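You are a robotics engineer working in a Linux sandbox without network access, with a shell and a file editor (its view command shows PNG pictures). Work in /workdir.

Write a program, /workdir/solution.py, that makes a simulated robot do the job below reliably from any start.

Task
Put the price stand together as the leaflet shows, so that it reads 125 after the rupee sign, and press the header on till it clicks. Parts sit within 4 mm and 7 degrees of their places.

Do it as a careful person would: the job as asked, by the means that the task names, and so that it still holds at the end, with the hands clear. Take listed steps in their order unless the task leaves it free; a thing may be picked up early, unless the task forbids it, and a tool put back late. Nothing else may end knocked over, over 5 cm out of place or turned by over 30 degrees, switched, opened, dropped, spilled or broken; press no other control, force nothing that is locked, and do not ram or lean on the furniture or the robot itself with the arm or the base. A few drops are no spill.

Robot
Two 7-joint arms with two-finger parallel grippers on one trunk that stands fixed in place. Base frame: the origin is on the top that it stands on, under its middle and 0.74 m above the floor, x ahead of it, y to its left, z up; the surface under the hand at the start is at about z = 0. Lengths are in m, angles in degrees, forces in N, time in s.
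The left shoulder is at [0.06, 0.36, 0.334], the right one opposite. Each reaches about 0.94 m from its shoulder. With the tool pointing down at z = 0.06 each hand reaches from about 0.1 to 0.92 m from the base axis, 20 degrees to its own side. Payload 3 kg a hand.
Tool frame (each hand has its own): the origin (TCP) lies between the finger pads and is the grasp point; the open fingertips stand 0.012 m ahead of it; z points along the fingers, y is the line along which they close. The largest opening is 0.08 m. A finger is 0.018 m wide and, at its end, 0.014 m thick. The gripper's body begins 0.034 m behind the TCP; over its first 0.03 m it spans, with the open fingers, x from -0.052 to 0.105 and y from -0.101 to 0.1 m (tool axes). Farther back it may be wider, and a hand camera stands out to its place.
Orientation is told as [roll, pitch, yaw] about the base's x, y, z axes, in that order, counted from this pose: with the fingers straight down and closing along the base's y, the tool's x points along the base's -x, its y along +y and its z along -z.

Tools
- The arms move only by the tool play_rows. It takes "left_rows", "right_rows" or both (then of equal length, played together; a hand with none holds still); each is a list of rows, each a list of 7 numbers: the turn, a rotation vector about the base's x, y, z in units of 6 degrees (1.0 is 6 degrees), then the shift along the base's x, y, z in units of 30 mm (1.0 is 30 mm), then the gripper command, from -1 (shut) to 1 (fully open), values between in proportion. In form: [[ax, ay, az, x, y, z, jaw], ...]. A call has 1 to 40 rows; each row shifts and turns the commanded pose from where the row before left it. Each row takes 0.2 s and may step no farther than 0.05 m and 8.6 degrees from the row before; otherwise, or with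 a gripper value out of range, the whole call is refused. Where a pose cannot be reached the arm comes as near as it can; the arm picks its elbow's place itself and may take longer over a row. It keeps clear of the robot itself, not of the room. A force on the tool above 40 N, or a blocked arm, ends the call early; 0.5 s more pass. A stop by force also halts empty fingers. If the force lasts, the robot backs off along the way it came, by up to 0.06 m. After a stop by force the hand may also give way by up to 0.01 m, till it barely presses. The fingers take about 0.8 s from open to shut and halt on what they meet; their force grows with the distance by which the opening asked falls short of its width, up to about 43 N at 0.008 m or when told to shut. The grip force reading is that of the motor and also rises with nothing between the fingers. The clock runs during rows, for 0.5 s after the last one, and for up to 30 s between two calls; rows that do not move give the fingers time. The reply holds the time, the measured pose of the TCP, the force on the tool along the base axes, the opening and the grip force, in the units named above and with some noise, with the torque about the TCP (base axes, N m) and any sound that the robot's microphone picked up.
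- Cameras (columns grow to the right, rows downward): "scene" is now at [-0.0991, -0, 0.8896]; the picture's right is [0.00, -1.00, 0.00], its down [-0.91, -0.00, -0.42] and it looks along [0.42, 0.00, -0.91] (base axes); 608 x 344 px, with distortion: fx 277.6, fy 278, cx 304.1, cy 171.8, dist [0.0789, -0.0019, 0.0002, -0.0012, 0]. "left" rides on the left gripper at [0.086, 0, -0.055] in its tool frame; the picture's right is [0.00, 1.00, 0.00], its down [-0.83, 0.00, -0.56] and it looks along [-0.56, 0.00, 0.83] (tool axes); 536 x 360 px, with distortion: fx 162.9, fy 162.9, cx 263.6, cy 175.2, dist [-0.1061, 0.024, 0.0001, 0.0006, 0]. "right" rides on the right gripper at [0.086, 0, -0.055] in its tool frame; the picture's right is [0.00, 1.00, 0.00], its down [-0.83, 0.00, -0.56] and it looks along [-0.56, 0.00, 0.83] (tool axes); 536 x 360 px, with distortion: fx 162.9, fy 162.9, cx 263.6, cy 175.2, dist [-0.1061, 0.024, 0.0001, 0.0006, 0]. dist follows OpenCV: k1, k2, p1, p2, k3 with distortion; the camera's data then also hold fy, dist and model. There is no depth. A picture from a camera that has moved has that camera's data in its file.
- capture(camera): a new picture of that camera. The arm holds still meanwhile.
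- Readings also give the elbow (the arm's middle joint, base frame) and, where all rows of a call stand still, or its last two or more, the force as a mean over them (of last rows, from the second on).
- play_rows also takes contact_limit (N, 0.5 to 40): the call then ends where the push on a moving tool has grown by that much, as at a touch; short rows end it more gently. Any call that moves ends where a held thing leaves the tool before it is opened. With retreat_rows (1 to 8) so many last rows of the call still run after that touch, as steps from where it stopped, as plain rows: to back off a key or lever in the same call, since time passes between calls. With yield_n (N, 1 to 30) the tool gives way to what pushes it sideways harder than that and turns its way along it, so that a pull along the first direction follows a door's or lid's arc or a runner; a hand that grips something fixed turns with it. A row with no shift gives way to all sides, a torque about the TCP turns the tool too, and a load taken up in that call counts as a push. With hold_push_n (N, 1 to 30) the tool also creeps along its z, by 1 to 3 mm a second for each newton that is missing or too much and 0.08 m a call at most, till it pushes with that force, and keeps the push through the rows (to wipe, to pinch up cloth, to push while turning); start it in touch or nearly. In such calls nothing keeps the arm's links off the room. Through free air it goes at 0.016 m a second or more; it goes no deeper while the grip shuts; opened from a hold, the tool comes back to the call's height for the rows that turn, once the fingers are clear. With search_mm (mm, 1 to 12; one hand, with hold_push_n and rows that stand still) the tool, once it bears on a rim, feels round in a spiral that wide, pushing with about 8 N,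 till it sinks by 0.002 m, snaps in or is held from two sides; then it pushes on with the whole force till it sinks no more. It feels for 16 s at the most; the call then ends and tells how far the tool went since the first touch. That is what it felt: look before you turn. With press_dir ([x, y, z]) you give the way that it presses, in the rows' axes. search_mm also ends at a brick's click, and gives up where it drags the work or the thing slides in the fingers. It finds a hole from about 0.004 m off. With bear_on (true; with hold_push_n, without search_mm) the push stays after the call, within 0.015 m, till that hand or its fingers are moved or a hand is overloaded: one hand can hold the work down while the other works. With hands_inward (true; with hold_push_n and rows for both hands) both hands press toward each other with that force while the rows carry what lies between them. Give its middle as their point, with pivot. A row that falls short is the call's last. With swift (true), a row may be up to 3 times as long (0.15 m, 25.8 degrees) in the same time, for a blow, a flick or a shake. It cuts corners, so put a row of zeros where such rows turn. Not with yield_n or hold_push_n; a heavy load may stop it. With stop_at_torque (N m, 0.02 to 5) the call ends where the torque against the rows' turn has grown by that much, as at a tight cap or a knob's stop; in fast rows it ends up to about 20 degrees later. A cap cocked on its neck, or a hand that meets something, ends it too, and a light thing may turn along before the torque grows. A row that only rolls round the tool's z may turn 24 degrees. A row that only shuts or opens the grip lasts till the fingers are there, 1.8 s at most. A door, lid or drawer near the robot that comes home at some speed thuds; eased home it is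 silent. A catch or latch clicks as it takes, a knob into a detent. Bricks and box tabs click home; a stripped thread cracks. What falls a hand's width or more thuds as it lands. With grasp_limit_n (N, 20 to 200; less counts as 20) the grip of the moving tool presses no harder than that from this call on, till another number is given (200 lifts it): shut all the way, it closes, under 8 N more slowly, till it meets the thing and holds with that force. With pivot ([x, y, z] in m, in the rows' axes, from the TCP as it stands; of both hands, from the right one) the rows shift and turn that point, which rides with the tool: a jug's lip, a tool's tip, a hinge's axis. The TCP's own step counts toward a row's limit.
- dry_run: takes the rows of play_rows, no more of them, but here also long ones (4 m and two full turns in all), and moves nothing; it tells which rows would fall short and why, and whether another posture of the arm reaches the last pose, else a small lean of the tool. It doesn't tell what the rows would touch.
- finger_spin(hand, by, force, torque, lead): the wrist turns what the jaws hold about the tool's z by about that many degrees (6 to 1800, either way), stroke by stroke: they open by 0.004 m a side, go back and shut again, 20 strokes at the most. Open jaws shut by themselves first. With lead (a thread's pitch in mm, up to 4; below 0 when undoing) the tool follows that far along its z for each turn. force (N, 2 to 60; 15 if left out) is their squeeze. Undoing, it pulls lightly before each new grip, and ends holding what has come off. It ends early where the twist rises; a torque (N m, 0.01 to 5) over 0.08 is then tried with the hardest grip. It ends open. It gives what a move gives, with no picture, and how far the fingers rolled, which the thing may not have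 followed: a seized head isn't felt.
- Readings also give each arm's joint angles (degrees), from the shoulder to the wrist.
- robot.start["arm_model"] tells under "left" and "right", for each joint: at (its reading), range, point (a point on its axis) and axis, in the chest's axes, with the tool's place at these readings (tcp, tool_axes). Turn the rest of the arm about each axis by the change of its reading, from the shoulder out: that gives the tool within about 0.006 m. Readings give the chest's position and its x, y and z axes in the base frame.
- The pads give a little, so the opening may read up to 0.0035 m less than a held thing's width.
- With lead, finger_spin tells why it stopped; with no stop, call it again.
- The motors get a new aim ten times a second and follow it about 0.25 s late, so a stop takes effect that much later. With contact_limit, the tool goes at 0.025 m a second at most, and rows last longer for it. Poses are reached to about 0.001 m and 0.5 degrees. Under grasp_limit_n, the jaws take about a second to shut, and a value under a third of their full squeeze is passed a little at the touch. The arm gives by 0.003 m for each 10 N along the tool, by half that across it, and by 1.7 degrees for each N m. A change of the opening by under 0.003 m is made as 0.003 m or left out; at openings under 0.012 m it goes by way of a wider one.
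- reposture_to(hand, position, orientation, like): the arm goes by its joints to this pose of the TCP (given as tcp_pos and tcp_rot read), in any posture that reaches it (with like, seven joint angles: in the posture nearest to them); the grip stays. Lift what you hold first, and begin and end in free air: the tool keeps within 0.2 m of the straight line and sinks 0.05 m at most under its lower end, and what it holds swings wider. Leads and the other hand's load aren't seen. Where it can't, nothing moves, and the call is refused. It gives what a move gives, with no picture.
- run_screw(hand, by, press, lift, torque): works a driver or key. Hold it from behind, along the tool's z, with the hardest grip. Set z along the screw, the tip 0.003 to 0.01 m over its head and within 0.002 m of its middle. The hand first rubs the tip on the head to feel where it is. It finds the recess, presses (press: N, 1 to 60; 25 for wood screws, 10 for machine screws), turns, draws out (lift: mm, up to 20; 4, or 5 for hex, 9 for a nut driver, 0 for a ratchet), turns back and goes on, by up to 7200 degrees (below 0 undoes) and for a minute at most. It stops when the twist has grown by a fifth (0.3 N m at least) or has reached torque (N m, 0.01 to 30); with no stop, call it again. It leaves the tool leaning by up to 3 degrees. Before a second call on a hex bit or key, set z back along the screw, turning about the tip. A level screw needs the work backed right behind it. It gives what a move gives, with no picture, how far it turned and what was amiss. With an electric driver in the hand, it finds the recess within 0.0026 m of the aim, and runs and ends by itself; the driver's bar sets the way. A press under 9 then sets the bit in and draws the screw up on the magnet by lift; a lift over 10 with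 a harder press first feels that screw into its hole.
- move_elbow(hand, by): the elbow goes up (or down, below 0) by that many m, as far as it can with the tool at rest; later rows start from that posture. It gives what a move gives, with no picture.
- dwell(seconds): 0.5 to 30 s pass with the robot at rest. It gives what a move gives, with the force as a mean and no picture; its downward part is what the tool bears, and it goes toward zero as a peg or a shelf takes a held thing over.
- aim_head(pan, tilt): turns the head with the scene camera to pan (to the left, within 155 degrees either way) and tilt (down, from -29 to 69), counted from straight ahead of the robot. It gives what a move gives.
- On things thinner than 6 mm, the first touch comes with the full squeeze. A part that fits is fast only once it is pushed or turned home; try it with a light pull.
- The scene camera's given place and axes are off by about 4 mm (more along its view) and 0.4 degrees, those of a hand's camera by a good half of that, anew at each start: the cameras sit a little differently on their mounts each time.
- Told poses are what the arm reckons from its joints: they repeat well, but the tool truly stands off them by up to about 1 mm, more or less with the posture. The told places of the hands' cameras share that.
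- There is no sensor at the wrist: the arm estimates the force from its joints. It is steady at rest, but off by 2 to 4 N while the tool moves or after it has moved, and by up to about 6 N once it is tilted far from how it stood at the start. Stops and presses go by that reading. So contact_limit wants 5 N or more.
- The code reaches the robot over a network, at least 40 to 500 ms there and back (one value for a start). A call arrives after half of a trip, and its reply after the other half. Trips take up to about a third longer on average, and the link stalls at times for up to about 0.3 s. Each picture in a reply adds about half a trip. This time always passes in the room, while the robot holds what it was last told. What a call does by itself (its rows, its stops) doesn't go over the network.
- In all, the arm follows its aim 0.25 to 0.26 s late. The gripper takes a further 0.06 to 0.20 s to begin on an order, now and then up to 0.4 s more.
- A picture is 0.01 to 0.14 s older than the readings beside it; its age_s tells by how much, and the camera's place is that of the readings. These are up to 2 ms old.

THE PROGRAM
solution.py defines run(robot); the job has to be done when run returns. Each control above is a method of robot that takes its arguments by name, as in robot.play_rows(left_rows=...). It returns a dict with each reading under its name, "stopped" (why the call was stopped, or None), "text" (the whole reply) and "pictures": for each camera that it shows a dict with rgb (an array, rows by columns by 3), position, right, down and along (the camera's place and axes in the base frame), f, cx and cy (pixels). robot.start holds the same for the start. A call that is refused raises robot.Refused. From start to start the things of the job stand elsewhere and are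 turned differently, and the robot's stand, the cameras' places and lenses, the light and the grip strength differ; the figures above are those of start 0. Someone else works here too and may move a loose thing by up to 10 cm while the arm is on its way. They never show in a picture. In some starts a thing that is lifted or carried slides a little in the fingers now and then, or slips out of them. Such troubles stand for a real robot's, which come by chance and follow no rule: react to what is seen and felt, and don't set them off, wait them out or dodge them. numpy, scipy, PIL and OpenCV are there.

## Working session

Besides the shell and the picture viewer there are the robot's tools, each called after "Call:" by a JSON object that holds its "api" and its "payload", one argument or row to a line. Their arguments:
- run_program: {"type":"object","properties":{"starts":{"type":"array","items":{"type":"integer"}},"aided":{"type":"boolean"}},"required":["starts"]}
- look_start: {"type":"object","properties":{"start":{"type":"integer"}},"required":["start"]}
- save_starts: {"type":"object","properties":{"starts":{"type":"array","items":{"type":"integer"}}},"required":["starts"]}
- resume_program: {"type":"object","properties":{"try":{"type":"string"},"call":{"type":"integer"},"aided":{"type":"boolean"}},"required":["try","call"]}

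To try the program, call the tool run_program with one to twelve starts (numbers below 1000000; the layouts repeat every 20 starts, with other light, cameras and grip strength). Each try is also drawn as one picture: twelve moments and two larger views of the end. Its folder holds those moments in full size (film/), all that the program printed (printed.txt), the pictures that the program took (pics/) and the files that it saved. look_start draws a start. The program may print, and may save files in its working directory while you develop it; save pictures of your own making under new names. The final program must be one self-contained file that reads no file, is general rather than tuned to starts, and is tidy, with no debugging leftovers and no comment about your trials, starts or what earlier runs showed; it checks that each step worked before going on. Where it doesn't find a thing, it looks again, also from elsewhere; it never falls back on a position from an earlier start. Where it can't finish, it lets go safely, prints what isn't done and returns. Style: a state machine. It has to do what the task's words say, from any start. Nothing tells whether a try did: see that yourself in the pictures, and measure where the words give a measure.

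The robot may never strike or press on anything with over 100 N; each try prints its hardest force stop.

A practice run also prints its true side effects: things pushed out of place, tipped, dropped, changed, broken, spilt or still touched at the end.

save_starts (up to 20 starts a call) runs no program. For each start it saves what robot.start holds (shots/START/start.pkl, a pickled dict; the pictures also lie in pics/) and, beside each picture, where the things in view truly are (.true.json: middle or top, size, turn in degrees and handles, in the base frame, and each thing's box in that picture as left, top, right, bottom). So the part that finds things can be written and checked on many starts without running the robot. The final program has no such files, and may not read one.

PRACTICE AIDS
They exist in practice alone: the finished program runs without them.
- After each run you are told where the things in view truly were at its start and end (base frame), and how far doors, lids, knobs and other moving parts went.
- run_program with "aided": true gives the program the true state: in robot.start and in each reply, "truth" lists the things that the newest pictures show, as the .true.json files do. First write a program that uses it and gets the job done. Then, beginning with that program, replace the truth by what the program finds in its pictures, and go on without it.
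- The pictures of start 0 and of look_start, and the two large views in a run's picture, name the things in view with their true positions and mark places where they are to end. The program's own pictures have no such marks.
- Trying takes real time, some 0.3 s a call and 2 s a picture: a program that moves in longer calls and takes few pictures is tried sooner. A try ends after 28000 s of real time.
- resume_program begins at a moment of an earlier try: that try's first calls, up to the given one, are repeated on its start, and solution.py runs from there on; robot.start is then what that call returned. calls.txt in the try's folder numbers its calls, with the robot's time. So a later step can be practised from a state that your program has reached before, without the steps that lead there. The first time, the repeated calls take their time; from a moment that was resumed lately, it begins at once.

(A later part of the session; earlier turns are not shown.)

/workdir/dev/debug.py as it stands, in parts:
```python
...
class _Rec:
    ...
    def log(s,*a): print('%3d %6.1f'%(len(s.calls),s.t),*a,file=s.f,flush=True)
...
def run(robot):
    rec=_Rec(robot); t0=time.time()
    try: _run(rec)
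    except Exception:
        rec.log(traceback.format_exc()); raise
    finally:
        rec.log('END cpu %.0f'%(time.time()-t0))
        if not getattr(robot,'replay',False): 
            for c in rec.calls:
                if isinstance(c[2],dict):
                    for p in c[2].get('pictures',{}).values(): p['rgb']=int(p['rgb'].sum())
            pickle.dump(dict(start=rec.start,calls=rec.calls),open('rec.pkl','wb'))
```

Call:
{"api": "run_program", "payload": {
  "starts": [41,47,49,50,42,55,58,52],
  "aided": true
}}

```text
start 41: the program crashed; ended at 41 s after 30 calls; force stops 0; side effects: stand stem is still touched; picture: runs/013_start41/film.png
truly, at the start (base frame, m): price stand foot middle [0.28, 0.079, 0.023], turned 134.0 degrees; square stem middle [0.264, 0.323, 0.049], turned -85.0 degrees; price frame middle [0.396, 0.335, 0.057], turned -85.0 degrees; rupee sign tile middle [0.281, -0.16, 0.043], turned -93.0 degrees; figure one tile middle [0.347, -0.228, 0.065], turned -93.0 degrees; figure two tile middle [0.354, -0.1, 0.065], turned -93.0 degrees; figure five tile middle [0.284, -0.096, 0.043], turned -93.0 degrees; offer header middle [0.322, 0.328, 0.053], turned -85.0 degrees; figure three tile middle [0.351, -0.164, 0.065], turned -93.0 degrees; price stand leaflet middle [0.582, 0.102, 0.133], turned -91.0 degrees; tile holder middle [0.316, -0.162, 0.02], turned -93.0 degrees; figure seven tile middle [0.277, -0.224, 0.043], turned -93.0 degrees; parts holder middle [0.332, 0.329, 0.017], turned -85.0 degrees
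truly, at the end (base frame, m): price stand foot middle [0.28, 0.079, 0.023], turned 134.0 degrees; square stem middle [0.262, 0.1, 0.099], turned -136.0 degrees; price frame middle [0.396, 0.335, 0.057], turned -85.0 degrees; rupee sign tile middle [0.281, -0.16, 0.043], turned -93.0 degrees; figure one tile middle [0.347, -0.228, 0.065], turned -93.0 degrees; figure five tile middle [0.284, -0.096, 0.043], turned -93.0 degrees; offer header middle [0.322, 0.328, 0.053], turned -85.0 degrees; parts holder middle [0.332, 0.329, 0.017], turned -85.0 degrees; figure three tile middle [0.351, -0.164, 0.065], turned -93.0 degrees; tile holder middle [0.316, -0.162, 0.02], turned -93.0 degrees; price stand leaflet middle [0.582, 0.102, 0.133], turned -91.0 degrees; figure seven tile middle [0.277, -0.224, 0.043], turned -93.0 degrees
Traceback (most recent call last):
  File "solution.py", line 1272, in run
    try: _run(rec)
         ~~~~^^^^^
  File "solution.py", line 1191, in run
    state = state()
  File "solution.py", line 1229, in g
    r=f(self,*a,**k)
  File "solution.py", line 1102, in align
    if not self.track(self.foot):
           ~~~~~~~~~~^^^^^^^^^^^
  File "solution.py", line 1229, in g
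    r=f(self,*a,**k)
  File "solution.py", line 867, in track
    self.follow_slide(part)
    ~~~~~~~~~~~~~~~~~^^^^^^
  File "solution.py", line 858, in follow_slide
    guess = scan(newest, part, scene, [[0], span(14 * MM, MM), span(14 * MM, MM), span(24 * DEG, DEG), [0], [0]])
  File "solution.py", line 1251, in scan
    r=_sc(views,body,scene,steps); views[0].arm.robot.log('  scan',body.name,(difference(np.eye(4),inv(body.in_parent()@body.pivot)@r@body.pivot)*U).round(1)); return r
  File "solution.py", line 595, in scan
    contrast = norm(view.read(pixels + across) - view.read(pixels - across), axis=2)
                    ~~~~~~~~~^^^^^^^^^^^^^^^^^
  File "solution.py", line 429, in read
    return cv2.remap(self.image if image is None else image, pixels.astype(np.float32), None, mode,
           ~~~~~~~~~^^^^^^^^^^^^^^^^^^^^^^^^^^^^^^^^^^^^^^^^^^^^^^^^^^^^^^^^^^^^^^^^^^^^^^^^^^^^^^^
cv2.error: OpenCV(4.12.0) /io/opencv/modules/imgproc/src/imgwarp.cpp:1713: error: (-215:Assertion failed) dst.cols < SHRT_MAX && dst.rows < SHRT_MAX && src.cols < SHRT_MAX && src.rows < SHRT_MAX in function 'remap'

start 47: the program crashed; ended at 81 s after 61 calls; force stops 0; side effects: stand frame is still touched; picture: runs/013_start47/film.png
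truly, at the start (base frame, m): price stand foot middle [0.314, 0.045, 0.023], turned -75.0 degrees; square stem middle [0.262, 0.305, 0.049], turned -90.0 degrees; price frame middle [0.395, 0.305, 0.057], turned -90.0 degrees; rupee sign tile middle [0.293, -0.161, 0.043], turned -89.0 degrees; figure one tile middle [0.364, -0.224, 0.065], turned -89.0 degrees; figure two tile middle [0.361, -0.096, 0.065], turned -89.0 degrees; figure five tile middle [0.291, -0.097, 0.043], turned -89.0 degrees; offer header middle [0.32, 0.305, 0.053], turned -90.0 degrees; figure three tile middle [0.363, -0.16, 0.065], turned -89.0 degrees; price stand leaflet middle [0.588, 0.018, 0.133], turned -83.0 degrees; parts holder middle [0.33, 0.305, 0.017], turned -90.0 degrees; tile holder middle [0.328, -0.16, 0.02], turned -89.0 degrees; figure seven tile middle [0.294, -0.225, 0.043], turned -89.0 degrees
truly, at the end (base frame, m): price stand foot middle [0.314, 0.045, 0.023], turned -75.0 degrees; square stem middle [0.313, 0.045, 0.057], turned -165.0 degrees; price frame middle [0.342, 0.053, 0.167], turned -75.0 degrees; rupee sign tile middle [0.293, -0.161, 0.043], turned -89.0 degrees; figure one tile middle [0.364, -0.224, 0.065], turned -89.0 degrees; figure two tile middle [0.361, -0.096, 0.065], turned -89.0 degrees; figure five tile middle [0.291, -0.097, 0.043], turned -89.0 degrees; offer header middle [0.32, 0.305, 0.053], turned -90.0 degrees; figure three tile middle [0.363, -0.16, 0.065], turned -89.0 degrees; price stand leaflet middle [0.588, 0.018, 0.133], turned -83.0 degrees; tile holder middle [0.328, -0.16, 0.02], turned -89.0 degrees; parts holder middle [0.33, 0.305, 0.017], turned -90.0 degrees; figure seven tile middle [0.294, -0.225, 0.043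], turned -89.0 degrees
Traceback (most recent call last):
  File "solution.py", line 1272, in run
    try: _run(rec)
         ~~~~^^^^^
  File "solution.py", line 1191, in run
    state = state()
  File "solution.py", line 1229, in g
    r=f(self,*a,**k)
  File "solution.py", line 1102, in align
    if not self.track(self.foot):
           ~~~~~~~~~~^^^^^^^^^^^
  File "solution.py", line 1229, in g
    r=f(self,*a,**k)
  File "solution.py", line 867, in track
    self.follow_slide(part)
    ~~~~~~~~~~~~~~~~~^^^^^^
  File "solution.py", line 858, in follow_slide
    guess = scan(newest, part, scene, [[0], span(14 * MM, MM), span(14 * MM, MM), span(24 * DEG, DEG), [0], [0]])
  File "solution.py", line 1251, in scan
    r=_sc(views,body,scene,steps); views[0].arm.robot.log('  scan',body.name,(difference(np.eye(4),inv(body.in_parent()@body.pivot)@r@body.pivot)*U).round(1)); return r
  File "solution.py", line 595, in scan
    contrast = norm(view.read(pixels + across) - view.read(pixels - across), axis=2)
                    ~~~~~~~~~^^^^^^^^^^^^^^^^^
  File "solution.py", line 429, in read
    return cv2.remap(self.image if image is None else image, pixels.astype(np.float32), None, mode,
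           ~~~~~~~~~^^^^^^^^^^^^^^^^^^^^^^^^^^^^^^^^^^^^^^^^^^^^^^^^^^^^^^^^^^^^^^^^^^^^^^^^^^^^^^^
cv2.error: OpenCV(4.12.0) /io/opencv/modules/imgproc/src/imgwarp.cpp:1713: error: (-215:Assertion failed) dst.cols < SHRT_MAX && dst.rows < SHRT_MAX && src.cols < SHRT_MAX && src.rows < SHRT_MAX in function 'remap'

start 49: the program crashed; ended at 228 s after 192 calls; force stops 0; side effects: stand frame is still touched; picture: runs/013_start49/film.png
truly, at the start (base frame, m): price stand foot middle [0.263, 0.1, 0.023], turned 21.0 degrees; square stem middle [0.258, 0.354, 0.049], turned -94.0 degrees; price frame middle [0.39, 0.345, 0.057], turned -94.0 degrees; rupee sign tile middle [0.295, -0.108, 0.043], turned -86.0 degrees; figure one tile middle [0.369, -0.167, 0.065], turned -86.0 degrees; figure two tile middle [0.361, -0.039, 0.065], turned -86.0 degrees; figure five tile middle [0.291, -0.044, 0.043], turned -86.0 degrees; offer header middle [0.316, 0.35, 0.053], turned -94.0 degrees; price stand leaflet middle [0.583, 0.22, 0.133], turned -84.0 degrees; figure three tile middle [0.365, -0.103, 0.065], turned -86.0 degrees; tile holder middle [0.33, -0.105, 0.02], turned -86.0 degrees; figure seven tile middle [0.3, -0.172, 0.043], turned -86.0 degrees; parts holder middle [0.326, 0.349, 0.017], turned -94.0 degrees
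truly, at the end (base frame, m): price stand foot middle [0.263, 0.1, 0.023], turned 21.0 degrees; square stem middle [0.263, 0.1, 0.057], turned -69.0 degrees; price frame middle [0.239, 0.093, 0.147], turned -70.0 degrees; figure one tile middle [0.369, -0.167, 0.065], turned -86.0 degrees; figure two tile middle [0.361, -0.039, 0.065], turned -86.0 degrees; figure five tile middle [0.291, -0.044, 0.043], turned -86.0 degrees; offer header middle [0.316, 0.35, 0.053], turned -94.0 degrees; figure three tile middle [0.365, -0.103, 0.065], turned -86.0 degrees; tile holder middle [0.33, -0.105, 0.02], turned -86.0 degrees; parts holder middle [0.326, 0.349, 0.017], turned -94.0 degrees; price stand leaflet middle [0.583, 0.22, 0.133], turned -84.0 degrees
Traceback (most recent call last):
  File "solution.py", line 1272, in run
    try: _run(rec)
         ~~~~^^^^^
  File "solution.py", line 1191, in run
    state = state()
  File "solution.py", line 1229, in g
    r=f(self,*a,**k)
  File "solution.py", line 1102, in align
    if not self.track(self.foot):
           ~~~~~~~~~~^^^^^^^^^^^
  File "solution.py", line 1229, in g
    r=f(self,*a,**k)
  File "solution.py", line 867, in track
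    self.follow_slide(part)
    ~~~~~~~~~~~~~~~~~^^^^^^
  File "solution.py", line 858, in follow_slide
    guess = scan(newest, part, scene, [[0], span(14 * MM, MM), span(14 * MM, MM), span(24 * DEG, DEG), [0], [0]])
  File "solution.py", line 1251, in scan
    r=_sc(views,body,scene,steps); views[0].arm.robot.log('  scan',body.name,(difference(np.eye(4),inv(body.in_parent()@body.pivot)@r@body.pivot)*U).round(1)); return r
  File "solution.py", line 595, in scan
    contrast = norm(view.read(pixels + across) - view.read(pixels - across), axis=2)
                    ~~~~~~~~~^^^^^^^^^^^^^^^^^
  File "solution.py", line 429, in read
    return cv2.remap(self.image if image is None else image, pixels.astype(np.float32), None, mode,
           ~~~~~~~~~^^^^^^^^^^^^^^^^^^^^^^^^^^^^^^^^^^^^^^^^^^^^^^^^^^^^^^^^^^^^^^^^^^^^^^^^^^^^^^^
cv2.error: OpenCV(4.12.0) /io/opencv/modules/imgproc/src/imgwarp.cpp:1713: error: (-215:Assertion failed) dst.cols < SHRT_MAX && dst.rows < SHRT_MAX && src.cols < SHRT_MAX && src.rows < SHRT_MAX in function 'remap'

start 50: the program ran to its end; ended at 67 s after 44 calls; force stops 0; side effects: none; picture: runs/013_start50/film.png
truly, at the start (base frame, m): price stand foot middle [0.361, 0.108, 0.023], turned -120.0 degrees; square stem middle [0.266, 0.417, 0.049], turned -102.0 degrees; price frame middle [0.396, 0.389, 0.057], turned -102.0 degrees; rupee sign tile middle [0.29, -0.106, 0.043], turned -92.0 degrees; figure one tile middle [0.358, -0.172, 0.065], turned -92.0 degrees; figure two tile middle [0.361, -0.044, 0.065], turned -92.0 degrees; figure five tile middle [0.291, -0.042, 0.043], turned -92.0 degrees; offer header middle [0.323, 0.405, 0.053], turned -102.0 degrees; price stand leaflet middle [0.58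, 0.199, 0.133], turned -86.0 degrees; figure three tile middle [0.36, -0.108, 0.065], turned -92.0 degrees; parts holder middle [0.333, 0.403, 0.017], turned -102.0 degrees; tile holder middle [0.325, -0.107, 0.02], turned -92.0 degrees; figure seven tile middle [0.288, -0.17, 0.043], turned -92.0 degrees
truly, at the end (base frame, m): price stand foot middle [0.361, 0.108, 0.023], turned -120.0 degrees; square stem middle [0.304, 0.417, 0.049], turned -102.0 degrees; price frame middle [0.435, 0.389, 0.057], turned -102.0 degrees; rupee sign tile middle [0.29, -0.106, 0.043], turned -92.0 degrees; figure two tile middle [0.361, -0.044, 0.065], turned -92.0 degrees; figure five tile middle [0.291, -0.042, 0.043], turned -92.0 degrees; offer header middle [0.361, 0.405, 0.053], turned -102.0 degrees; price stand leaflet middle [0.58, 0.199, 0.133], turned -86.0 degrees; parts holder middle [0.372, 0.403, 0.017], turned -102.0 degrees
Not done: stem, frame, rupee, 1, 2, 5, header - no arm can reach the next part

start 42: the program crashed; ended at 68 s after 59 calls; force stops 0; side effects: stand stem is still touched; picture: runs/013_start42/film.png
truly, at the start (base frame, m): price stand foot middle [0.226, 0.0, 0.023], turned 168.0 degrees; square stem middle [0.164, 0.261, 0.049], turned -93.0 degrees; price frame middle [0.296, 0.255, 0.057], turned -93.0 degrees; rupee sign tile middle [0.179, -0.209, 0.043], turned -91.0 degrees; figure one tile middle [0.248, -0.273, 0.065], turned -91.0 degrees; figure two tile middle [0.249, -0.145, 0.065], turned -91.0 degrees; figure five tile middle [0.179, -0.145, 0.043], turned -91.0 degrees; offer header middle [0.222, 0.258, 0.053], turned -93.0 degrees; price stand leaflet middle [0.473, -0.008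, 0.133], turned -93.0 degrees; figure three tile middle [0.249, -0.209, 0.065], turned -91.0 degrees; parts holder middle [0.232, 0.258, 0.017], turned -93.0 degrees; tile holder middle [0.214, -0.209, 0.02], turned -91.0 degrees; figure seven tile middle [0.178, -0.273, 0.043], turned -91.0 degrees
truly, at the end (base frame, m): price stand foot middle [0.226, 0.0, 0.023], turned 168.0 degrees; square stem middle [0.2, 0.005, 0.099], turned -102.0 degrees; price frame middle [0.316, 0.254, 0.057], turned -93.0 degrees; rupee sign tile middle [0.179, -0.209, 0.043], turned -91.0 degrees; figure one tile middle [0.248, -0.273, 0.065], turned -91.0 degrees; figure two tile middle [0.249, -0.145, 0.065], turned -91.0 degrees; figure five tile middle [0.179, -0.145, 0.043], turned -91.0 degrees; offer header middle [0.241, 0.258, 0.053], turned -93.0 degrees; figure three tile middle [0.249, -0.209, 0.065], turned -91.0 degrees; tile holder middle [0.214, -0.209, 0.02], turned -91.0 degrees; price stand leaflet middle [0.473, -0.008, 0.133], turned -93.0 degrees; parts holder middle [0.251, 0.257, 0.017], turned -93.0 degrees; figure seven tile middle [0.178, -0.273, 0.043], turned -91.0 degrees
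Traceback (most recent call last):
  File "solution.py", line 1272, in run
    try: _run(rec)
         ~~~~^^^^^
  File "solution.py", line 1191, in run
    state = state()
  File "solution.py", line 1229, in g
    r=f(self,*a,**k)
  File "solution.py", line 1102, in align
    if not self.track(self.foot):
           ~~~~~~~~~~^^^^^^^^^^^
  File "solution.py", line 1229, in g
    r=f(self,*a,**k)
  File "solution.py", line 867, in track
    self.follow_slide(part)
    ~~~~~~~~~~~~~~~~~^^^^^^
  File "solution.py", line 858, in follow_slide
    guess = scan(newest, part, scene, [[0], span(14 * MM, MM), span(14 * MM, MM), span(24 * DEG, DEG), [0], [0]])
  File "solution.py", line 1251, in scan
    r=_sc(views,body,scene,steps); views[0].arm.robot.log('  scan',body.name,(difference(np.eye(4),inv(body.in_parent()@body.pivot)@r@body.pivot)*U).round(1)); return r
  File "solution.py", line 595, in scan
    contrast = norm(view.read(pixels + across) - view.read(pixels - across), axis=2)
                    ~~~~~~~~~^^^^^^^^^^^^^^^^^
  File "solution.py", line 429, in read
    return cv2.remap(self.image if image is None else image, pixels.astype(np.float32), None, mode,
           ~~~~~~~~~^^^^^^^^^^^^^^^^^^^^^^^^^^^^^^^^^^^^^^^^^^^^^^^^^^^^^^^^^^^^^^^^^^^^^^^^^^^^^^^
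cv2.error: OpenCV(4.12.0) /io/opencv/modules/imgproc/src/imgwarp.cpp:1713: error: (-215:Assertion failed) dst.cols < SHRT_MAX && dst.rows < SHRT_MAX && src.cols < SHRT_MAX && src.rows < SHRT_MAX in function 'remap'

start 55: the program crashed; ended at 77 s after 88 calls; force stops 0; side effects: stand stem is still touched; picture: runs/013_start55/film.png
truly, at the start (base frame, m): price stand foot middle [0.198, 0.027, 0.023], turned -49.0 degrees; square stem middle [0.159, 0.28, 0.049], turned -96.0 degrees; price frame middle [0.291, 0.266, 0.057], turned -96.0 degrees; rupee sign tile middle [0.182, -0.207, 0.043], turned -88.0 degrees; figure one tile middle [0.253, -0.269, 0.065], turned -88.0 degrees; figure two tile middle [0.25, -0.141, 0.065], turned -88.0 degrees; figure five tile middle [0.18, -0.143, 0.043], turned -88.0 degrees; offer header middle [0.216, 0.274, 0.053], turned -96.0 degrees; price stand leaflet middle [0.485, 0.057, 0.133], turned -97.0 degrees; figure three tile middle [0.252, -0.205, 0.065], turned -88.0 degrees; tile holder middle [0.217, -0.206, 0.02], turned -88.0 degrees; figure seven tile middle [0.183, -0.271, 0.043], turned -88.0 degrees
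truly, at the end (base frame, m): price stand foot middle [0.198, 0.027, 0.023], turned -49.0 degrees; square stem middle [0.18, 0.046, 0.1], turned -139.0 degrees; price frame middle [0.332, 0.267, 0.057], turned -97.0 degrees; figure five tile middle [0.18, -0.143, 0.043], turned -88.0 degrees; offer header middle [0.257, 0.275, 0.053], turned -97.0 degrees; parts holder middle [0.267, 0.274, 0.017], turned -97.0 degrees; tile holder middle [0.217, -0.206, 0.02], turned -88.0 degrees; price stand leaflet middle [0.485, 0.057, 0.133], turned -97.0 degrees
Traceback (most recent call last):
  File "solution.py", line 1272, in run
    try: _run(rec)
         ~~~~^^^^^
  File "solution.py", line 1191, in run
    state = state()
  File "solution.py", line 1229, in g
    r=f(self,*a,**k)
  File "solution.py", line 1102, in align
    if not self.track(self.foot):
           ~~~~~~~~~~^^^^^^^^^^^
  File "solution.py", line 1229, in g
    r=f(self,*a,**k)
  File "solution.py", line 867, in track
    self.follow_slide(part)
    ~~~~~~~~~~~~~~~~~^^^^^^
  File "solution.py", line 858, in follow_slide
    guess = scan(newest, part, scene, [[0], span(14 * MM, MM), span(14 * MM, MM), span(24 * DEG, DEG), [0], [0]])
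  File "solution.py", line 1251, in scan
    r=_sc(views,body,scene,steps); views[0].arm.robot.log('  scan',body.name,(difference(np.eye(4),inv(body.in_parent()@body.pivot)@r@body.pivot)*U).round(1)); return r
  File "solution.py", line 595, in scan
    contrast = norm(view.read(pixels + across) - view.read(pixels - across), axis=2)
                    ~~~~~~~~~^^^^^^^^^^^^^^^^^
  File "solution.py", line 429, in read
    return cv2.remap(self.image if image is None else image, pixels.astype(np.float32), None, mode,
           ~~~~~~~~~^^^^^^^^^^^^^^^^^^^^^^^^^^^^^^^^^^^^^^^^^^^^^^^^^^^^^^^^^^^^^^^^^^^^^^^^^^^^^^^
cv2.error: OpenCV(4.12.0) /io/opencv/modules/imgproc/src/imgwarp.cpp:1713: error: (-215:Assertion failed) dst.cols < SHRT_MAX && dst.rows < SHRT_MAX && src.cols < SHRT_MAX && src.rows < SHRT_MAX in function 'remap'

start 58: the program crashed; ended at 59 s after 52 calls; force stops 0; side effects: stand stem is still touched; picture: runs/013_start58/film.png
truly, at the start (base frame, m): price stand foot middle [0.163, -0.038, 0.023], turned 76.0 degrees; square stem middle [0.162, 0.231, 0.049], turned -88.0 degrees; price frame middle [0.295, 0.236, 0.057], turned -88.0 degrees; rupee sign tile middle [0.177, -0.258, 0.043], turned -95.0 degrees; figure one tile middle [0.241, -0.328, 0.065], turned -95.0 degrees; figure two tile middle [0.252, -0.201, 0.065], turned -95.0 degrees; figure five tile middle [0.183, -0.195, 0.043], turned -95.0 degrees; offer header middle [0.22, 0.233, 0.053], turned -88.0 degrees; price stand leaflet middle [0.431, -0.125, 0.133], turned -91.0 degrees; parts holder middle [0.23, 0.234, 0.017], turned -88.0 degrees; figure three tile middle [0.247, -0.265, 0.065], turned -95.0 degrees; tile holder middle [0.212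, -0.262, 0.02], turned -95.0 degrees
truly, at the end (base frame, m): price stand foot middle [0.163, -0.038, 0.023], turned 76.0 degrees; square stem middle [0.163, -0.039, 0.269], turned -105.0 degrees; price frame middle [0.315, 0.236, 0.057], turned -88.0 degrees; rupee sign tile middle [0.177, -0.258, 0.043], turned -95.0 degrees; figure one tile middle [0.241, -0.328, 0.065], turned -95.0 degrees; figure two tile middle [0.252, -0.201, 0.065], turned -95.0 degrees; figure five tile middle [0.183, -0.195, 0.043], turned -95.0 degrees; offer header middle [0.24, 0.234, 0.053], turned -88.0 degrees; figure three tile middle [0.247, -0.265, 0.065], turned -95.0 degrees; price stand leaflet middle [0.431, -0.125, 0.133], turned -91.0 degrees; tile holder middle [0.212, -0.262, 0.02], turned -95.0 degrees; figure seven tile middle [0.171, -0.322, 0.043], turned -95.0 degrees; parts holder middle [0.25, 0.234, 0.017], turned -88.0 degrees
Traceback (most recent call last):
  File "solution.py", line 1272, in run
    try: _run(rec)
         ~~~~^^^^^
  File "solution.py", line 1191, in run
    state = state()
  File "solution.py", line 1229, in g
    r=f(self,*a,**k)
  File "solution.py", line 1095, in carry
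    return self.align if self.track(self.foot) else self.survey
                         ~~~~~~~~~~^^^^^^^^^^^
  File "solution.py", line 1229, in g
    r=f(self,*a,**k)
  File "solution.py", line 867, in track
    self.follow_slide(part)
    ~~~~~~~~~~~~~~~~~^^^^^^
  File "solution.py", line 858, in follow_slide
    guess = scan(newest, part, scene, [[0], span(14 * MM, MM), span(14 * MM, MM), span(24 * DEG, DEG), [0], [0]])
  File "solution.py", line 1251, in scan
    r=_sc(views,body,scene,steps); views[0].arm.robot.log('  scan',body.name,(difference(np.eye(4),inv(body.in_parent()@body.pivot)@r@body.pivot)*U).round(1)); return r
  File "solution.py", line 595, in scan
    contrast = norm(view.read(pixels + across) - view.read(pixels - across), axis=2)
                    ~~~~~~~~~^^^^^^^^^^^^^^^^^
  File "solution.py", line 429, in read
    return cv2.remap(self.image if image is None else image, pixels.astype(np.float32), None, mode,
           ~~~~~~~~~^^^^^^^^^^^^^^^^^^^^^^^^^^^^^^^^^^^^^^^^^^^^^^^^^^^^^^^^^^^^^^^^^^^^^^^^^^^^^^^
cv2.error: OpenCV(4.12.0) /io/opencv/modules/imgproc/src/imgwarp.cpp:1713: error: (-215:Assertion failed) dst.cols < SHRT_MAX && dst.rows < SHRT_MAX && src.cols < SHRT_MAX && src.rows < SHRT_MAX in function 'remap'

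start 52: the program crashed; ended at 39 s after 30 calls; force stops 0; side effects: stand stem is still touched; picture: runs/013_start52/film.png
truly, at the start (base frame, m): price stand foot middle [0.229, 0.008, 0.023], turned 51.0 degrees; square stem middle [0.21, 0.254, 0.049], turned -84.0 degrees; price frame middle [0.343, 0.267, 0.057], turned -84.0 degrees; rupee sign tile middle [0.245, -0.206, 0.043], turned -93.0 degrees; figure one tile middle [0.312, -0.273, 0.065], turned -93.0 degrees; figure two tile middle [0.318, -0.146, 0.065], turned -93.0 degrees; figure five tile middle [0.248, -0.142, 0.043], turned -93.0 degrees; offer header middle [0.268, 0.259, 0.053], turned -84.0 degrees; price stand leaflet middle [0.514, -0.014, 0.133], turned -90.0 degrees; figure three tile middle [0.315, -0.21, 0.065], turned -93.0 degrees; tile holder middle [0.28, -0.208, 0.02], turned -93.0 degrees; figure seven tile middle [0.242, -0.27, 0.043], turned -93.0 degrees; parts holder middle [0.278, 0.26, 0.017], turned -84.0 degrees
truly, at the end (base frame, m): price stand foot middle [0.229, 0.008, 0.023], turned 51.0 degrees; square stem middle [0.209, 0.023, 0.099], turned -129.0 degrees; price frame middle [0.343, 0.267, 0.057], turned -84.0 degrees; figure one tile middle [0.312, -0.273, 0.065], turned -93.0 degrees; figure five tile middle [0.248, -0.142, 0.043], turned -93.0 degrees; offer header middle [0.268, 0.259, 0.053], turned -84.0 degrees; tile holder middle [0.28, -0.208, 0.02], turned -93.0 degrees; parts holder middle [0.278, 0.26, 0.017], turned -84.0 degrees; price stand leaflet middle [0.514, -0.014, 0.133], turned -90.0 degrees; figure seven tile middle [0.242, -0.27, 0.043], turned -93.0 degrees
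Traceback (most recent call last):
  File "solution.py", line 1272, in run
    try: _run(rec)
         ~~~~^^^^^
  File "solution.py", line 1191, in run
    state = state()
  File "solution.py", line 1229, in g
    r=f(self,*a,**k)
  File "solution.py", line 1102, in align
    if not self.track(self.foot):
           ~~~~~~~~~~^^^^^^^^^^^
  File "solution.py", line 1229, in g
    r=f(self,*a,**k)
  File "solution.py", line 867, in track
    self.follow_slide(part)
    ~~~~~~~~~~~~~~~~~^^^^^^
  File "solution.py", line 858, in follow_slide
    guess = scan(newest, part, scene, [[0], span(14 * MM, MM), span(14 * MM, MM), span(24 * DEG, DEG), [0], [0]])
  File "solution.py", line 1251, in scan
    r=_sc(views,body,scene,steps); views[0].arm.robot.log('  scan',body.name,(difference(np.eye(4),inv(body.in_parent()@body.pivot)@r@body.pivot)*U).round(1)); return r
  File "solution.py", line 595, in scan
    contrast = norm(view.read(pixels + across) - view.read(pixels - across), axis=2)
                    ~~~~~~~~~^^^^^^^^^^^^^^^^^
  File "solution.py", line 429, in read
    return cv2.remap(self.image if image is None else image, pixels.astype(np.float32), None, mode,
           ~~~~~~~~~^^^^^^^^^^^^^^^^^^^^^^^^^^^^^^^^^^^^^^^^^^^^^^^^^^^^^^^^^^^^^^^^^^^^^^^^^^^^^^^
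cv2.error: OpenCV(4.12.0) /io/opencv/modules/imgproc/src/imgwarp.cpp:1713: error: (-215:Assertion failed) dst.cols < SHRT_MAX && dst.rows < SHRT_MAX && src.cols < SHRT_MAX && src.rows < SHRT_MAX in function 'remap'
```

```bash
cd /workdir && sed -i 's/        rec.log(traceback.format_exc()); raise/        rec.log(traceback.format_exc()); print("CRASH",traceback.format_exc().splitlines()[-1][:80])/' dev/debug.py; cat > dev/lg.sh <<'E'
#!/bin/bash
# lg.sh RUN [grep pattern]
for d in /workdir/runs/*$1*; do echo "== $d"; sed '/Traceback/,$d' $d/log.txt | grep -E "${2:-.}" | sed 's/np.float64//; s/  */ /g' | cut -c1-${W:-210}; done
E
chmod +x dev/lg.sh; dev/lg.sh 013_start49 | head -90; dev/lg.sh 013_start50; ls -la runs/013_start49
```

```text
== /workdir/runs/013_start49
 0 0.0 BEGIN ['stem'] r 
 6 12.6 SURVEY ['stem'] r 
 12 20.8 trial foot 0.25 [-17.1 -11.6 -0.4]
 12 20.8 trial foot 0.09 [-55.1 651.7 -0.1]
 12 20.8 trial parts holder 0.72 [ 354.8 -115.9 -0.6]
 12 20.8 trial parts holder 0.37 [320.3 287.1 -0.3]
 12 20.8 track True 3 foot s0.97 T[-0.4 -0.2 -0.3]/0.2/t0 ; parts s0.94 T[-1.3 1.2 -8. ]/-0.1/t0 ; stem s0.66 [ 0.1 -0.1 -0. -0. 0.1 0.1] T[-1.3 0.9 -0.5]/-0.0/t0
 12 20.8 CHOOSE ['stem'] r 
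 13 20.8 dry right hand would fall short: row 5 (row 5: the arm would meet the other arm; short by 0.011 m and 1.0 degrees; another posture of the arm reaches the last pose)
 14 20.8 dry right hand would fall short: row 5 (row 5: the arm would meet the other arm; short by 0.011 m and 1.0 degrees; another posture of the arm reaches the last pose)
 15 20.8 dry right hand would fall short: row 5 (row 5: the arm would meet the other arm; short by 0.022 m and 3.0 degrees; another posture of the arm reaches the last pose)
 16 20.8 dry right hand would fall short: row 5, 6, 9, 10, 11, 14, 15 (row 5: the arm would meet the other arm; short by 0.022 m and 3.0 degrees; another posture of the arm reaches th
 17 20.8 plan right 35 (4, 'cost 1.09', 'off', 0.0, 'yaw', 90, 'lean', -8, 90, 90)
 17 20.8 PICK ['stem'] r 
 19 27.4 track True 1 parts s0.88 T[-1. 0.7 -7.7]/-0.2/t0 ; stem s0.60 [ 0.3 0.4 -0. 0. 0.2 0.3] T[-0.6 1.1 -0.2]/0.1/t0
 23 31.4 track True 3 parts s0.94 T[-1.2 0.6 -7. ]/-0.2/t0 ; stem s0.69 [ 0.4 0.2 -0.2 0.2 0.2 0.1] T[-0.7 0.6 0.2]/-0.2/t0
 24 33.5 grip 0.04 0.04 F [-0.5 1.7 0.8]
 27 37.7 home_in True [ 0.44 -0.33 1.15 -0.28 -0.08 0.09] F [ 1. 0.1 -0.1]
 28 39.2 grip 0 0.02 F [1. 0.2 0.3]
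 29 41.0 CARRY ['stem'] r h=17.9 F=[ 0.3 0.9 -1.3] w=20.0 
 32 46.0 trial stem 0.75 [10.3 0.2 72.7]
 32 46.0 track True 1 foot s0.92 T[ 0.1 0.1 -0.9]/0.1/t0 ; stem s0.72 [-0.1 0. 0.7 -0.3 0.1 -0. ] T[-0. -0.7 -0.2]/0.2/t0
 32 46.0 ALIGN ['stem'] r h=212.9 F=[ 1.4 1.2 -0.6] w=20.0 
 34 48.3 track True 2 foot s0.97 T[-2.2 -0.4 -1.4]/0.3/t0 ; stem s0.87 [-0.1 -0.2 0.7 -0.4 -0. 0. ] T[-0.4 -0.1 0.9]/0.2/t0
 36 50.1 track True 3 foot s0.98 T[-1.6 0.1 -1.3]/0.2/t0 ; stem s0.90 [-0.1 -0.1 0.7 -0.4 -0. 0. ] T[-0.3 -0.8 -0.2]/0.3/t0
 38 51.9 track True 4 foot s0.98 T[-2. 0.1 -1.2]/0.3/t0 ; stem s0.91 [-0. -0.1 0.7 -0.4 -0.1 0. ] T[-0.5 -1.1 0.7]/0.2/t0
 38 51.9 INSERT ['stem'] r h=39.2 F=[ 0.4 0.4 -0.4] w=20.0 ('mount', array([-3.25, -0.37, -4.19, -0.56, -0.12, -0.08]))
 44 58.8 home_in True [ 0.31 -0.1 1.95 0. 0.25 -0.06] F [-0.2 0.5 -2.1]
 45 61.1 pushed 6 h=32.25 over mouth 0.45 F [-0.2 0.7 1.2]
 47 62.7 ALIGN ['stem'] r h=42.6 F=[-0.2 1.1 -1.8] w=20.0 
 49 63.9 track True 2 foot s0.98 T[-2.4 -0.1 -1. ]/0.3/t0 ; stem s0.94 [-0. -0.2 0.6 -0.5 -0.1 0. ] T[-0.2 -0.6 0.7]/0.2/t0
 51 65.8 trial stem 0.80 [10.6 -0. 72.6]
 51 65.8 track True 3 foot s0.98 T[-2.1 0.2 -1.1]/0.2/t0 ; stem s0.91 [-0. -0. 0.6 -0.5 -0.1 0. ] T[-0.1 0. 0.7]/-0.3/t0
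 53 67.5 track True 4 foot s0.99 T[-2.3 0.2 -1.1]/0.2/t0 ; stem s0.93 [-0. -0.1 0.6 -0.5 -0.1 0. ] T[-0.3 -0.1 1.1]/0.2/t1
 53 67.5 INSERT ['stem'] r h=39.5 F=[ 0.9 0.4 -0.5] w=20.0 ('mount', array([-3.15, -0.47, -3.97, -0.63, -0.19, -0.04]))
 57 72.5 home_in True [-0.23 -0.06 1.38 -0.38 0.05 -0.01] F [0.3 1.6 0.6]
 58 74.5 pushed 6 h=33.28 over mouth 1.48 F [0.2 0.4 1.1]
 60 75.9 ALIGN ['stem'] r h=42.9 F=[ 1. 1.5 -0.8] w=20.0 
 62 77.2 track True 2 foot s0.98 T[-2.4 0.1 -0.8]/0.2/t0 ; stem s0.93 [ 0. 0.1 0.5 -0.5 -0.1 0. ] T[-0.5 0.4 0.1]/0.3/t0
 64 79.0 trial stem 0.80 [10.6 -0.1 72.6]
 64 79.0 track True 3 foot s0.98 T[-2. 0.2 -1. ]/0.2/t0 ; stem s0.91 [ 0. 0.1 0.5 -0.5 -0.1 0. ] T[-0.4 -0.6 0.1]/0.3/t0
 66 80.7 track True 4 foot s0.99 T[-1.9 0.3 -1.1]/0.2/t0 ; stem s0.93 [-0. -0. 0.5 -0.6 -0.1 0. ] T[-0.7 -1.3 0.6]/-0.2/t0
 66 80.7 INSERT ['stem'] r h=40.0 F=[-0.6 -1. -0.6] w=20.0 ('mount', array([-3.18, -0.57, -3.97, -0.64, -0.19, -0.07]))
 68 83.7 home_in True [ 0.04 0.26 1.48 0.08 -0.01 0.1 ] F [ 0.3 1.8 -0.1]
 69 86.0 pushed 6 h=32.08 over mouth 0.28 F [-0.7 -0.6 0.2]
 71 87.4 ALIGN ['stem'] r h=41.3 F=[ 0.6 1.9 -1.1] w=20.0 
 73 88.6 track True 2 foot s0.98 T[-2.8 0.1 -1.2]/0.3/t0 ; stem s0.92 [ 0. -0.2 0.6 -0.4 -0. -0. ] T[ 0.1 0.1 -0.1]/0.3/t0
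 75 90.4 track True 3 foot s0.98 T[-2.4 0.2 -1.3]/0.3/t0 ; stem s0.90 [ 0. -0. 0.6 -0.4 -0. -0. ] T[-0.6 -0.8 0.2]/0.3/t0
 77 92.1 track True 4 foot s0.99 T[-2.5 0.1 -1.2]/0.3/t0 ; stem s0.92 [-0. -0. 0.6 -0.4 -0. 0. ] T[-0.5 -0.3 0.1]/-0.1/t0
 77 92.1 INSERT ['stem'] r h=39.6 F=[-1.3 -0.6 0. ] w=20.0 ('mount', array([-3.19, -0.55, -3.84, -0.69, -0.17, -0.13]))
 87 103.3 home_in True [-0.49 -0.19 2.1 0.02 -0.01 0.14] F [ 1.3 1.4 -1. ]
 88 105.4 pushed 6 h=33.30 over mouth 1.50 F [ 1.2 0.7 -0.5]
 90 106.9 ALIGN ['stem'] r h=43.4 F=[ 0.8 0.1 -2.2] w=20.0 
 92 108.1 track True 2 foot s0.98 T[-2.9 0.1 -0.9]/0.3/t0 ; stem s0.92 [ 0. 0.1 0.5 -0.5 -0.1 0. ] T[-0.6 -0. 0.4]/0.4/t0
 94 110.0 track True 3 foot s0.98 T[-2.3 0.2 -1.1]/0.4/t0 ; stem s0.90 [-0. 0.1 0.5 -0.5 -0.1 0. ] T[-0.7 -1. 0.6]/0.4/t0
 96 111.7 track True 4 foot s0.99 T[-2.3 0.2 -1.1]/0.4/t0 ; stem s0.91 [-0. 0. 0.6 -0.5 -0.1 0. ] T[-0.7 -0.6 0.3]/-0.1/t0
 96 111.7 INSERT ['stem'] r h=39.7 F=[ 0.3 0.1 -0.5] w=20.0 ('mount', array([-3.29, -0.63, -3.9 , -0.7 , -0.13, -0.19]))
 97 113.7 home_in True [-0.2 0.2 0.42 0.07 -0.1 0.05] F [ 0.5 -0.2 -1. ]
 98 115.7 pushed 6 h=31.62 over mouth -0.18 F [0.7 0.5 0.7]
100 117.1 ALIGN ['stem'] r h=41.2 F=[ 0.6 0.7 -0.9] w=20.0 
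102 118.3 track True 2 foot s0.98 T[-2.9 -0.1 -1.2]/0.4/t0 ; stem s0.94 [ 0. -0.2 0.7 -0.2 -0. -0. ] T[-0.8 -0.6 0.6]/0.4/t1
104 120.3 track True 3 foot s0.98 T[-2.3 0.2 -1.4]/0.4/t0 ; stem s0.91 [ 0. -0. 0.6 -0.3 -0. 0. ] T[ 0.3 -0.8 0.5]/0.4/t0
106 122.1 track True 4 foot s0.99 T[-2.5 0.2 -1.4]/0.4/t0 ; stem s0.93 [-0. -0.1 0.7 -0.4 -0.1 -0. ] T[-0.5 0.3 0.1]/0.4/t0
106 122.1 INSERT ['stem'] r h=39.8 F=[-0.1 0. -0.2] w=20.0 ('mount', array([-3.25, -0.48, -3.8 , -0.67, -0.15, -0.2 ]))
109 126.1 home_in True [ 0.1 -0.2 -0.19 -0.09 0.16 0.02] F [ 0.6 -0.1 0. ]
110 127.8 pushed 6 h=33.71 over mouth 1.91 F [-0.5 1.7 0.6]
112 129.3 ALIGN ['stem'] r h=43.3 F=[ 1.6 1.8 -2. ] w=20.0 
114 130.5 track True 2 foot s0.98 T[-2.9 0.1 -1. ]/0.4/t0 ; stem s0.91 [ 0. -0. 0.6 -0.4 -0.1 0. ] T[-0.4 -0.4 0.7]/0.4/t0
116 132.3 trial stem 0.80 [10.2 -0. 72.7]
116 132.3 track True 3 foot s0.98 T[-2.4 0.3 -1.1]/0.4/t0 ; stem s0.89 [-0. 0.1 0.6 -0.4 -0.1 0. ] T[-0.8 -0.6 -0.3]/0.4/t0
118 134.1 track True 4 foot s0.99 T[-2.4 0.3 -1.2]/0.4/t0 ; stem s0.92 [-0. -0. 0.6 -0.4 -0.1 0. ] T[ 0.1 -0.5 -0.1]/0.4/t0
118 134.1 INSERT ['stem'] r h=40.4 F=[ 0.1 0.1 -0.1] w=20.0 ('mount', array([-3.28, -0.54, -3.75, -0.68, -0.15, -0.2 ]))
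130 147.0 home_in True [-0.1 0.69 1.34 -0.05 -0.1 -0. ] F [0.2 1.6 0.1]
131 149.0 pushed 6 h=33.44 over mouth 1.64 F [-0.4 0.8 0.5]
133 150.4 ALIGN ['stem'] r h=42.9 F=[ 1.4 0.6 -1.4] w=20.0 
135 151.6 track True 2 foot s0.98 T[-2.9 0.3 -1.1]/0.3/t0 ; stem s0.92 [ 0. 0.1 0.5 -0.4 -0.1 0. ] T[-0.3 -0.6 0.9]/0.3/t0
137 153.5 track True 3 foot s0.98 T[-2.4 0.4 -1.3]/0.3/t0 ; stem s0.90 [-0. 0. 0.6 -0.4 -0.1 0. ] T[-0.3 -0.3 0.6]/0.2/t0
139 155.2 track True 4 foot s0.99 T[-2.5 0.3 -1.3]/0.4/t0 ; stem s0.92 [-0. -0. 0.6 -0.4 -0.1 0. ] T[-0.8 -0.3 0.8]/0.2/t0
139 155.2 INSERT ['stem'] r h=39.4 F=[-0.9 0.5 -0.4] w=20.0 ('mount', array([-3.28, -0.62, -3.77, -0.71, -0.15, -0.22]))
141 158.3 home_in True [-0.3 0.1 1.48 0.06 0.12 -0.14] F [ 0.9 1. -0.2]
142 163.7 pushed 6 h=1.68 over mouth -30.12 F [ 4. 3. -0.4]
142 163.7 PRESS ['stem'] r h=1.7 F=[ 4. 3. -0.4] w=20.0 
143 166.2 pushed 20 h=1.58 over mouth -30.22 F [3.1 2. 1.4]
143 166.2 RELEASE ['stem'] r h=1.6 F=[3.1 2. 1.4] w=20.0 
144 167.5 grip 0.036 0.0359 F [1.4 0.3 0. ]
145 169.0 CHECK ['stem'] r 
149 172.0 trial foot 0.76 [260.8 100.5 -1.1]
149 172.0 track True 2 foot s0.78 T[-2.1 0.5 -0.8]/0.3/t0 ; stem s0.89 [0. 0.1 0.3 0.2 0.9 0.1] T[-1.5 0.7 -0.8]/0.5/t0
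149 172.0 CHOOSE ['frame'] r 
== /workdir/runs/013_start50
 0 0.0 BEGIN ['stem'] r 
 6 13.0 SURVEY ['stem'] r 
 12 21.2 trial foot 0.27 [-19.3 -6.4 -0.4]
 12 21.2 trial parts holder 0.69 [ 350.5 -119.7 -0.2]
 12 21.2 trial parts holder 0.28 [323.9 347.8 0.3]
 12 21.2 track True 3 foot s0.97 T[ 0.4 0.2 -0.4]/0.5/t0 ; parts s0.96 T[-0.6 1.2 -7.6]/0.0/t0 ; stem s0.78 [ 0.2 -0.2 -0. 0. 0.2 -0. ] T[-0. 1.1 -0.1]/0.0/t0
 12 21.2 CHOOSE ['stem'] r 
 12 21.2 plan right 0 None
 12 21.2 MAKE_ROOM ['stem'] r 
 13 21.2 plan right 3 (0, 'cost 1.78', 'off', -0.049, 'yaw', 90, 'lean', -8, 0, 0)
 15 26.2 track True 1 parts s0.91 T[-0.2 -0.4 -7.8]/-0.0/t0 ; stem s0.75 [-0.1 -0.4 -0. 0. 0.1 -0. ] T[ 0. -0.5 -0.3]/-0.0/t0
 19 30.2 track True 3 parts s0.74 T[-0.2 1.2 -7.5]/-0.4/t0 ; stem s0.89 [-0.6 -1.4 -0.1 0.2 0.1 -0.6] T[-0.7 0.5 -0.1]/-1.0/t0
 20 32.5 grip 0.034 0.034 F [0.6 1.2 0. ]
 23 36.7 home_in True [ 0.09 0.64 1.36 -0. 0.03 -0.24] F [-0.8 1.7 0.1]
 24 38.1 grip 0 0.014 F [-0.4 1.5 0.1]
 26 42.5 grip 0.03 0.03 F [ 0. 1.2 -0.5]
 29 46.1 track True 1 parts s0.91 T[ 0.2 0.1 -8.1]/0.4/t0 ; stem s0.65 [-0.1 -0.4 -0. 0. 0. 0. ] T[ 0.2 -0.5 -0.6]/0.4/t0
 29 46.1 CHOOSE ['stem'] r 
 29 46.1 plan right 0 None
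 29 46.1 MAKE_ROOM ['stem'] r 
 30 46.1 plan right 3 (0, 'cost 1.97', 'off', -0.049, 'yaw', 90, 'lean', -8, 0, 0)
 32 48.4 track True 1 parts s0.91 T[ 0.3 0. -7.9]/0.3/t0 ; stem s0.60 [-0.2 -0.4 -0. 0. 0. -0. ] T[ 0.2 -0.4 -0.4]/0.3/t0
 36 52.4 track True 3 parts s0.73 T[ 0.3 1.5 -7.8]/0.1/t0 ; stem s0.86 [-0.8 -1.5 -0.2 0.2 -0.1 -0.6] T[-0.7 0.1 -0.4]/-0.5/t0
 37 54.7 grip 0.034 0.034 F [-0.2 0.5 1. ]
 38 56.9 home_in True [ 0.02 0.31 0.47 0.05 0.03 -0.2 ] F [0.1 1.4 2. ]
 39 58.7 grip 0 0.014 F [0.1 1.6 2.2]
 41 63.1 grip 0.03 0.03 F [-0.6 2.1 0.3]
 44 66.6 track True 1 parts s0.91 T[-0.3 -0.6 -8.1]/0.3/t0 ; stem s0.75 [-0.2 -0.4 -0. 0. 0.1 -0. ] T[ 0.7 -1.1 -0.7]/0.3/t0
 44 66.6 CHOOSE ['stem'] r 
 44 66.6 plan right 0 None
 44 66.6 MAKE_ROOM ['stem'] r 
 44 66.6 END cpu 55
total 1416
drwxr-xr-x  4 agent agent    4096 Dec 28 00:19 .
drwxr-xr-x 29 agent agent    4096 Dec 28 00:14 ..
-rw-r--r--  1 agent agent    3921 Jan  1  1970 calls.txt
drwxr-xr-x  2 agent agent    4096 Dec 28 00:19 film
-rw-r--r--  1 agent agent 1344859 Jan  1  1970 film.png
-rw-r--r--  1 agent agent   13171 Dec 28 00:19 log.txt
drwxr-xr-x  2 agent agent    4096 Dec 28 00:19 pics
-rw-r--r--  1 agent agent    1822 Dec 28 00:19 printed.txt
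-rw-r--r--  1 agent agent   60369 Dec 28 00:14 solution.py
```

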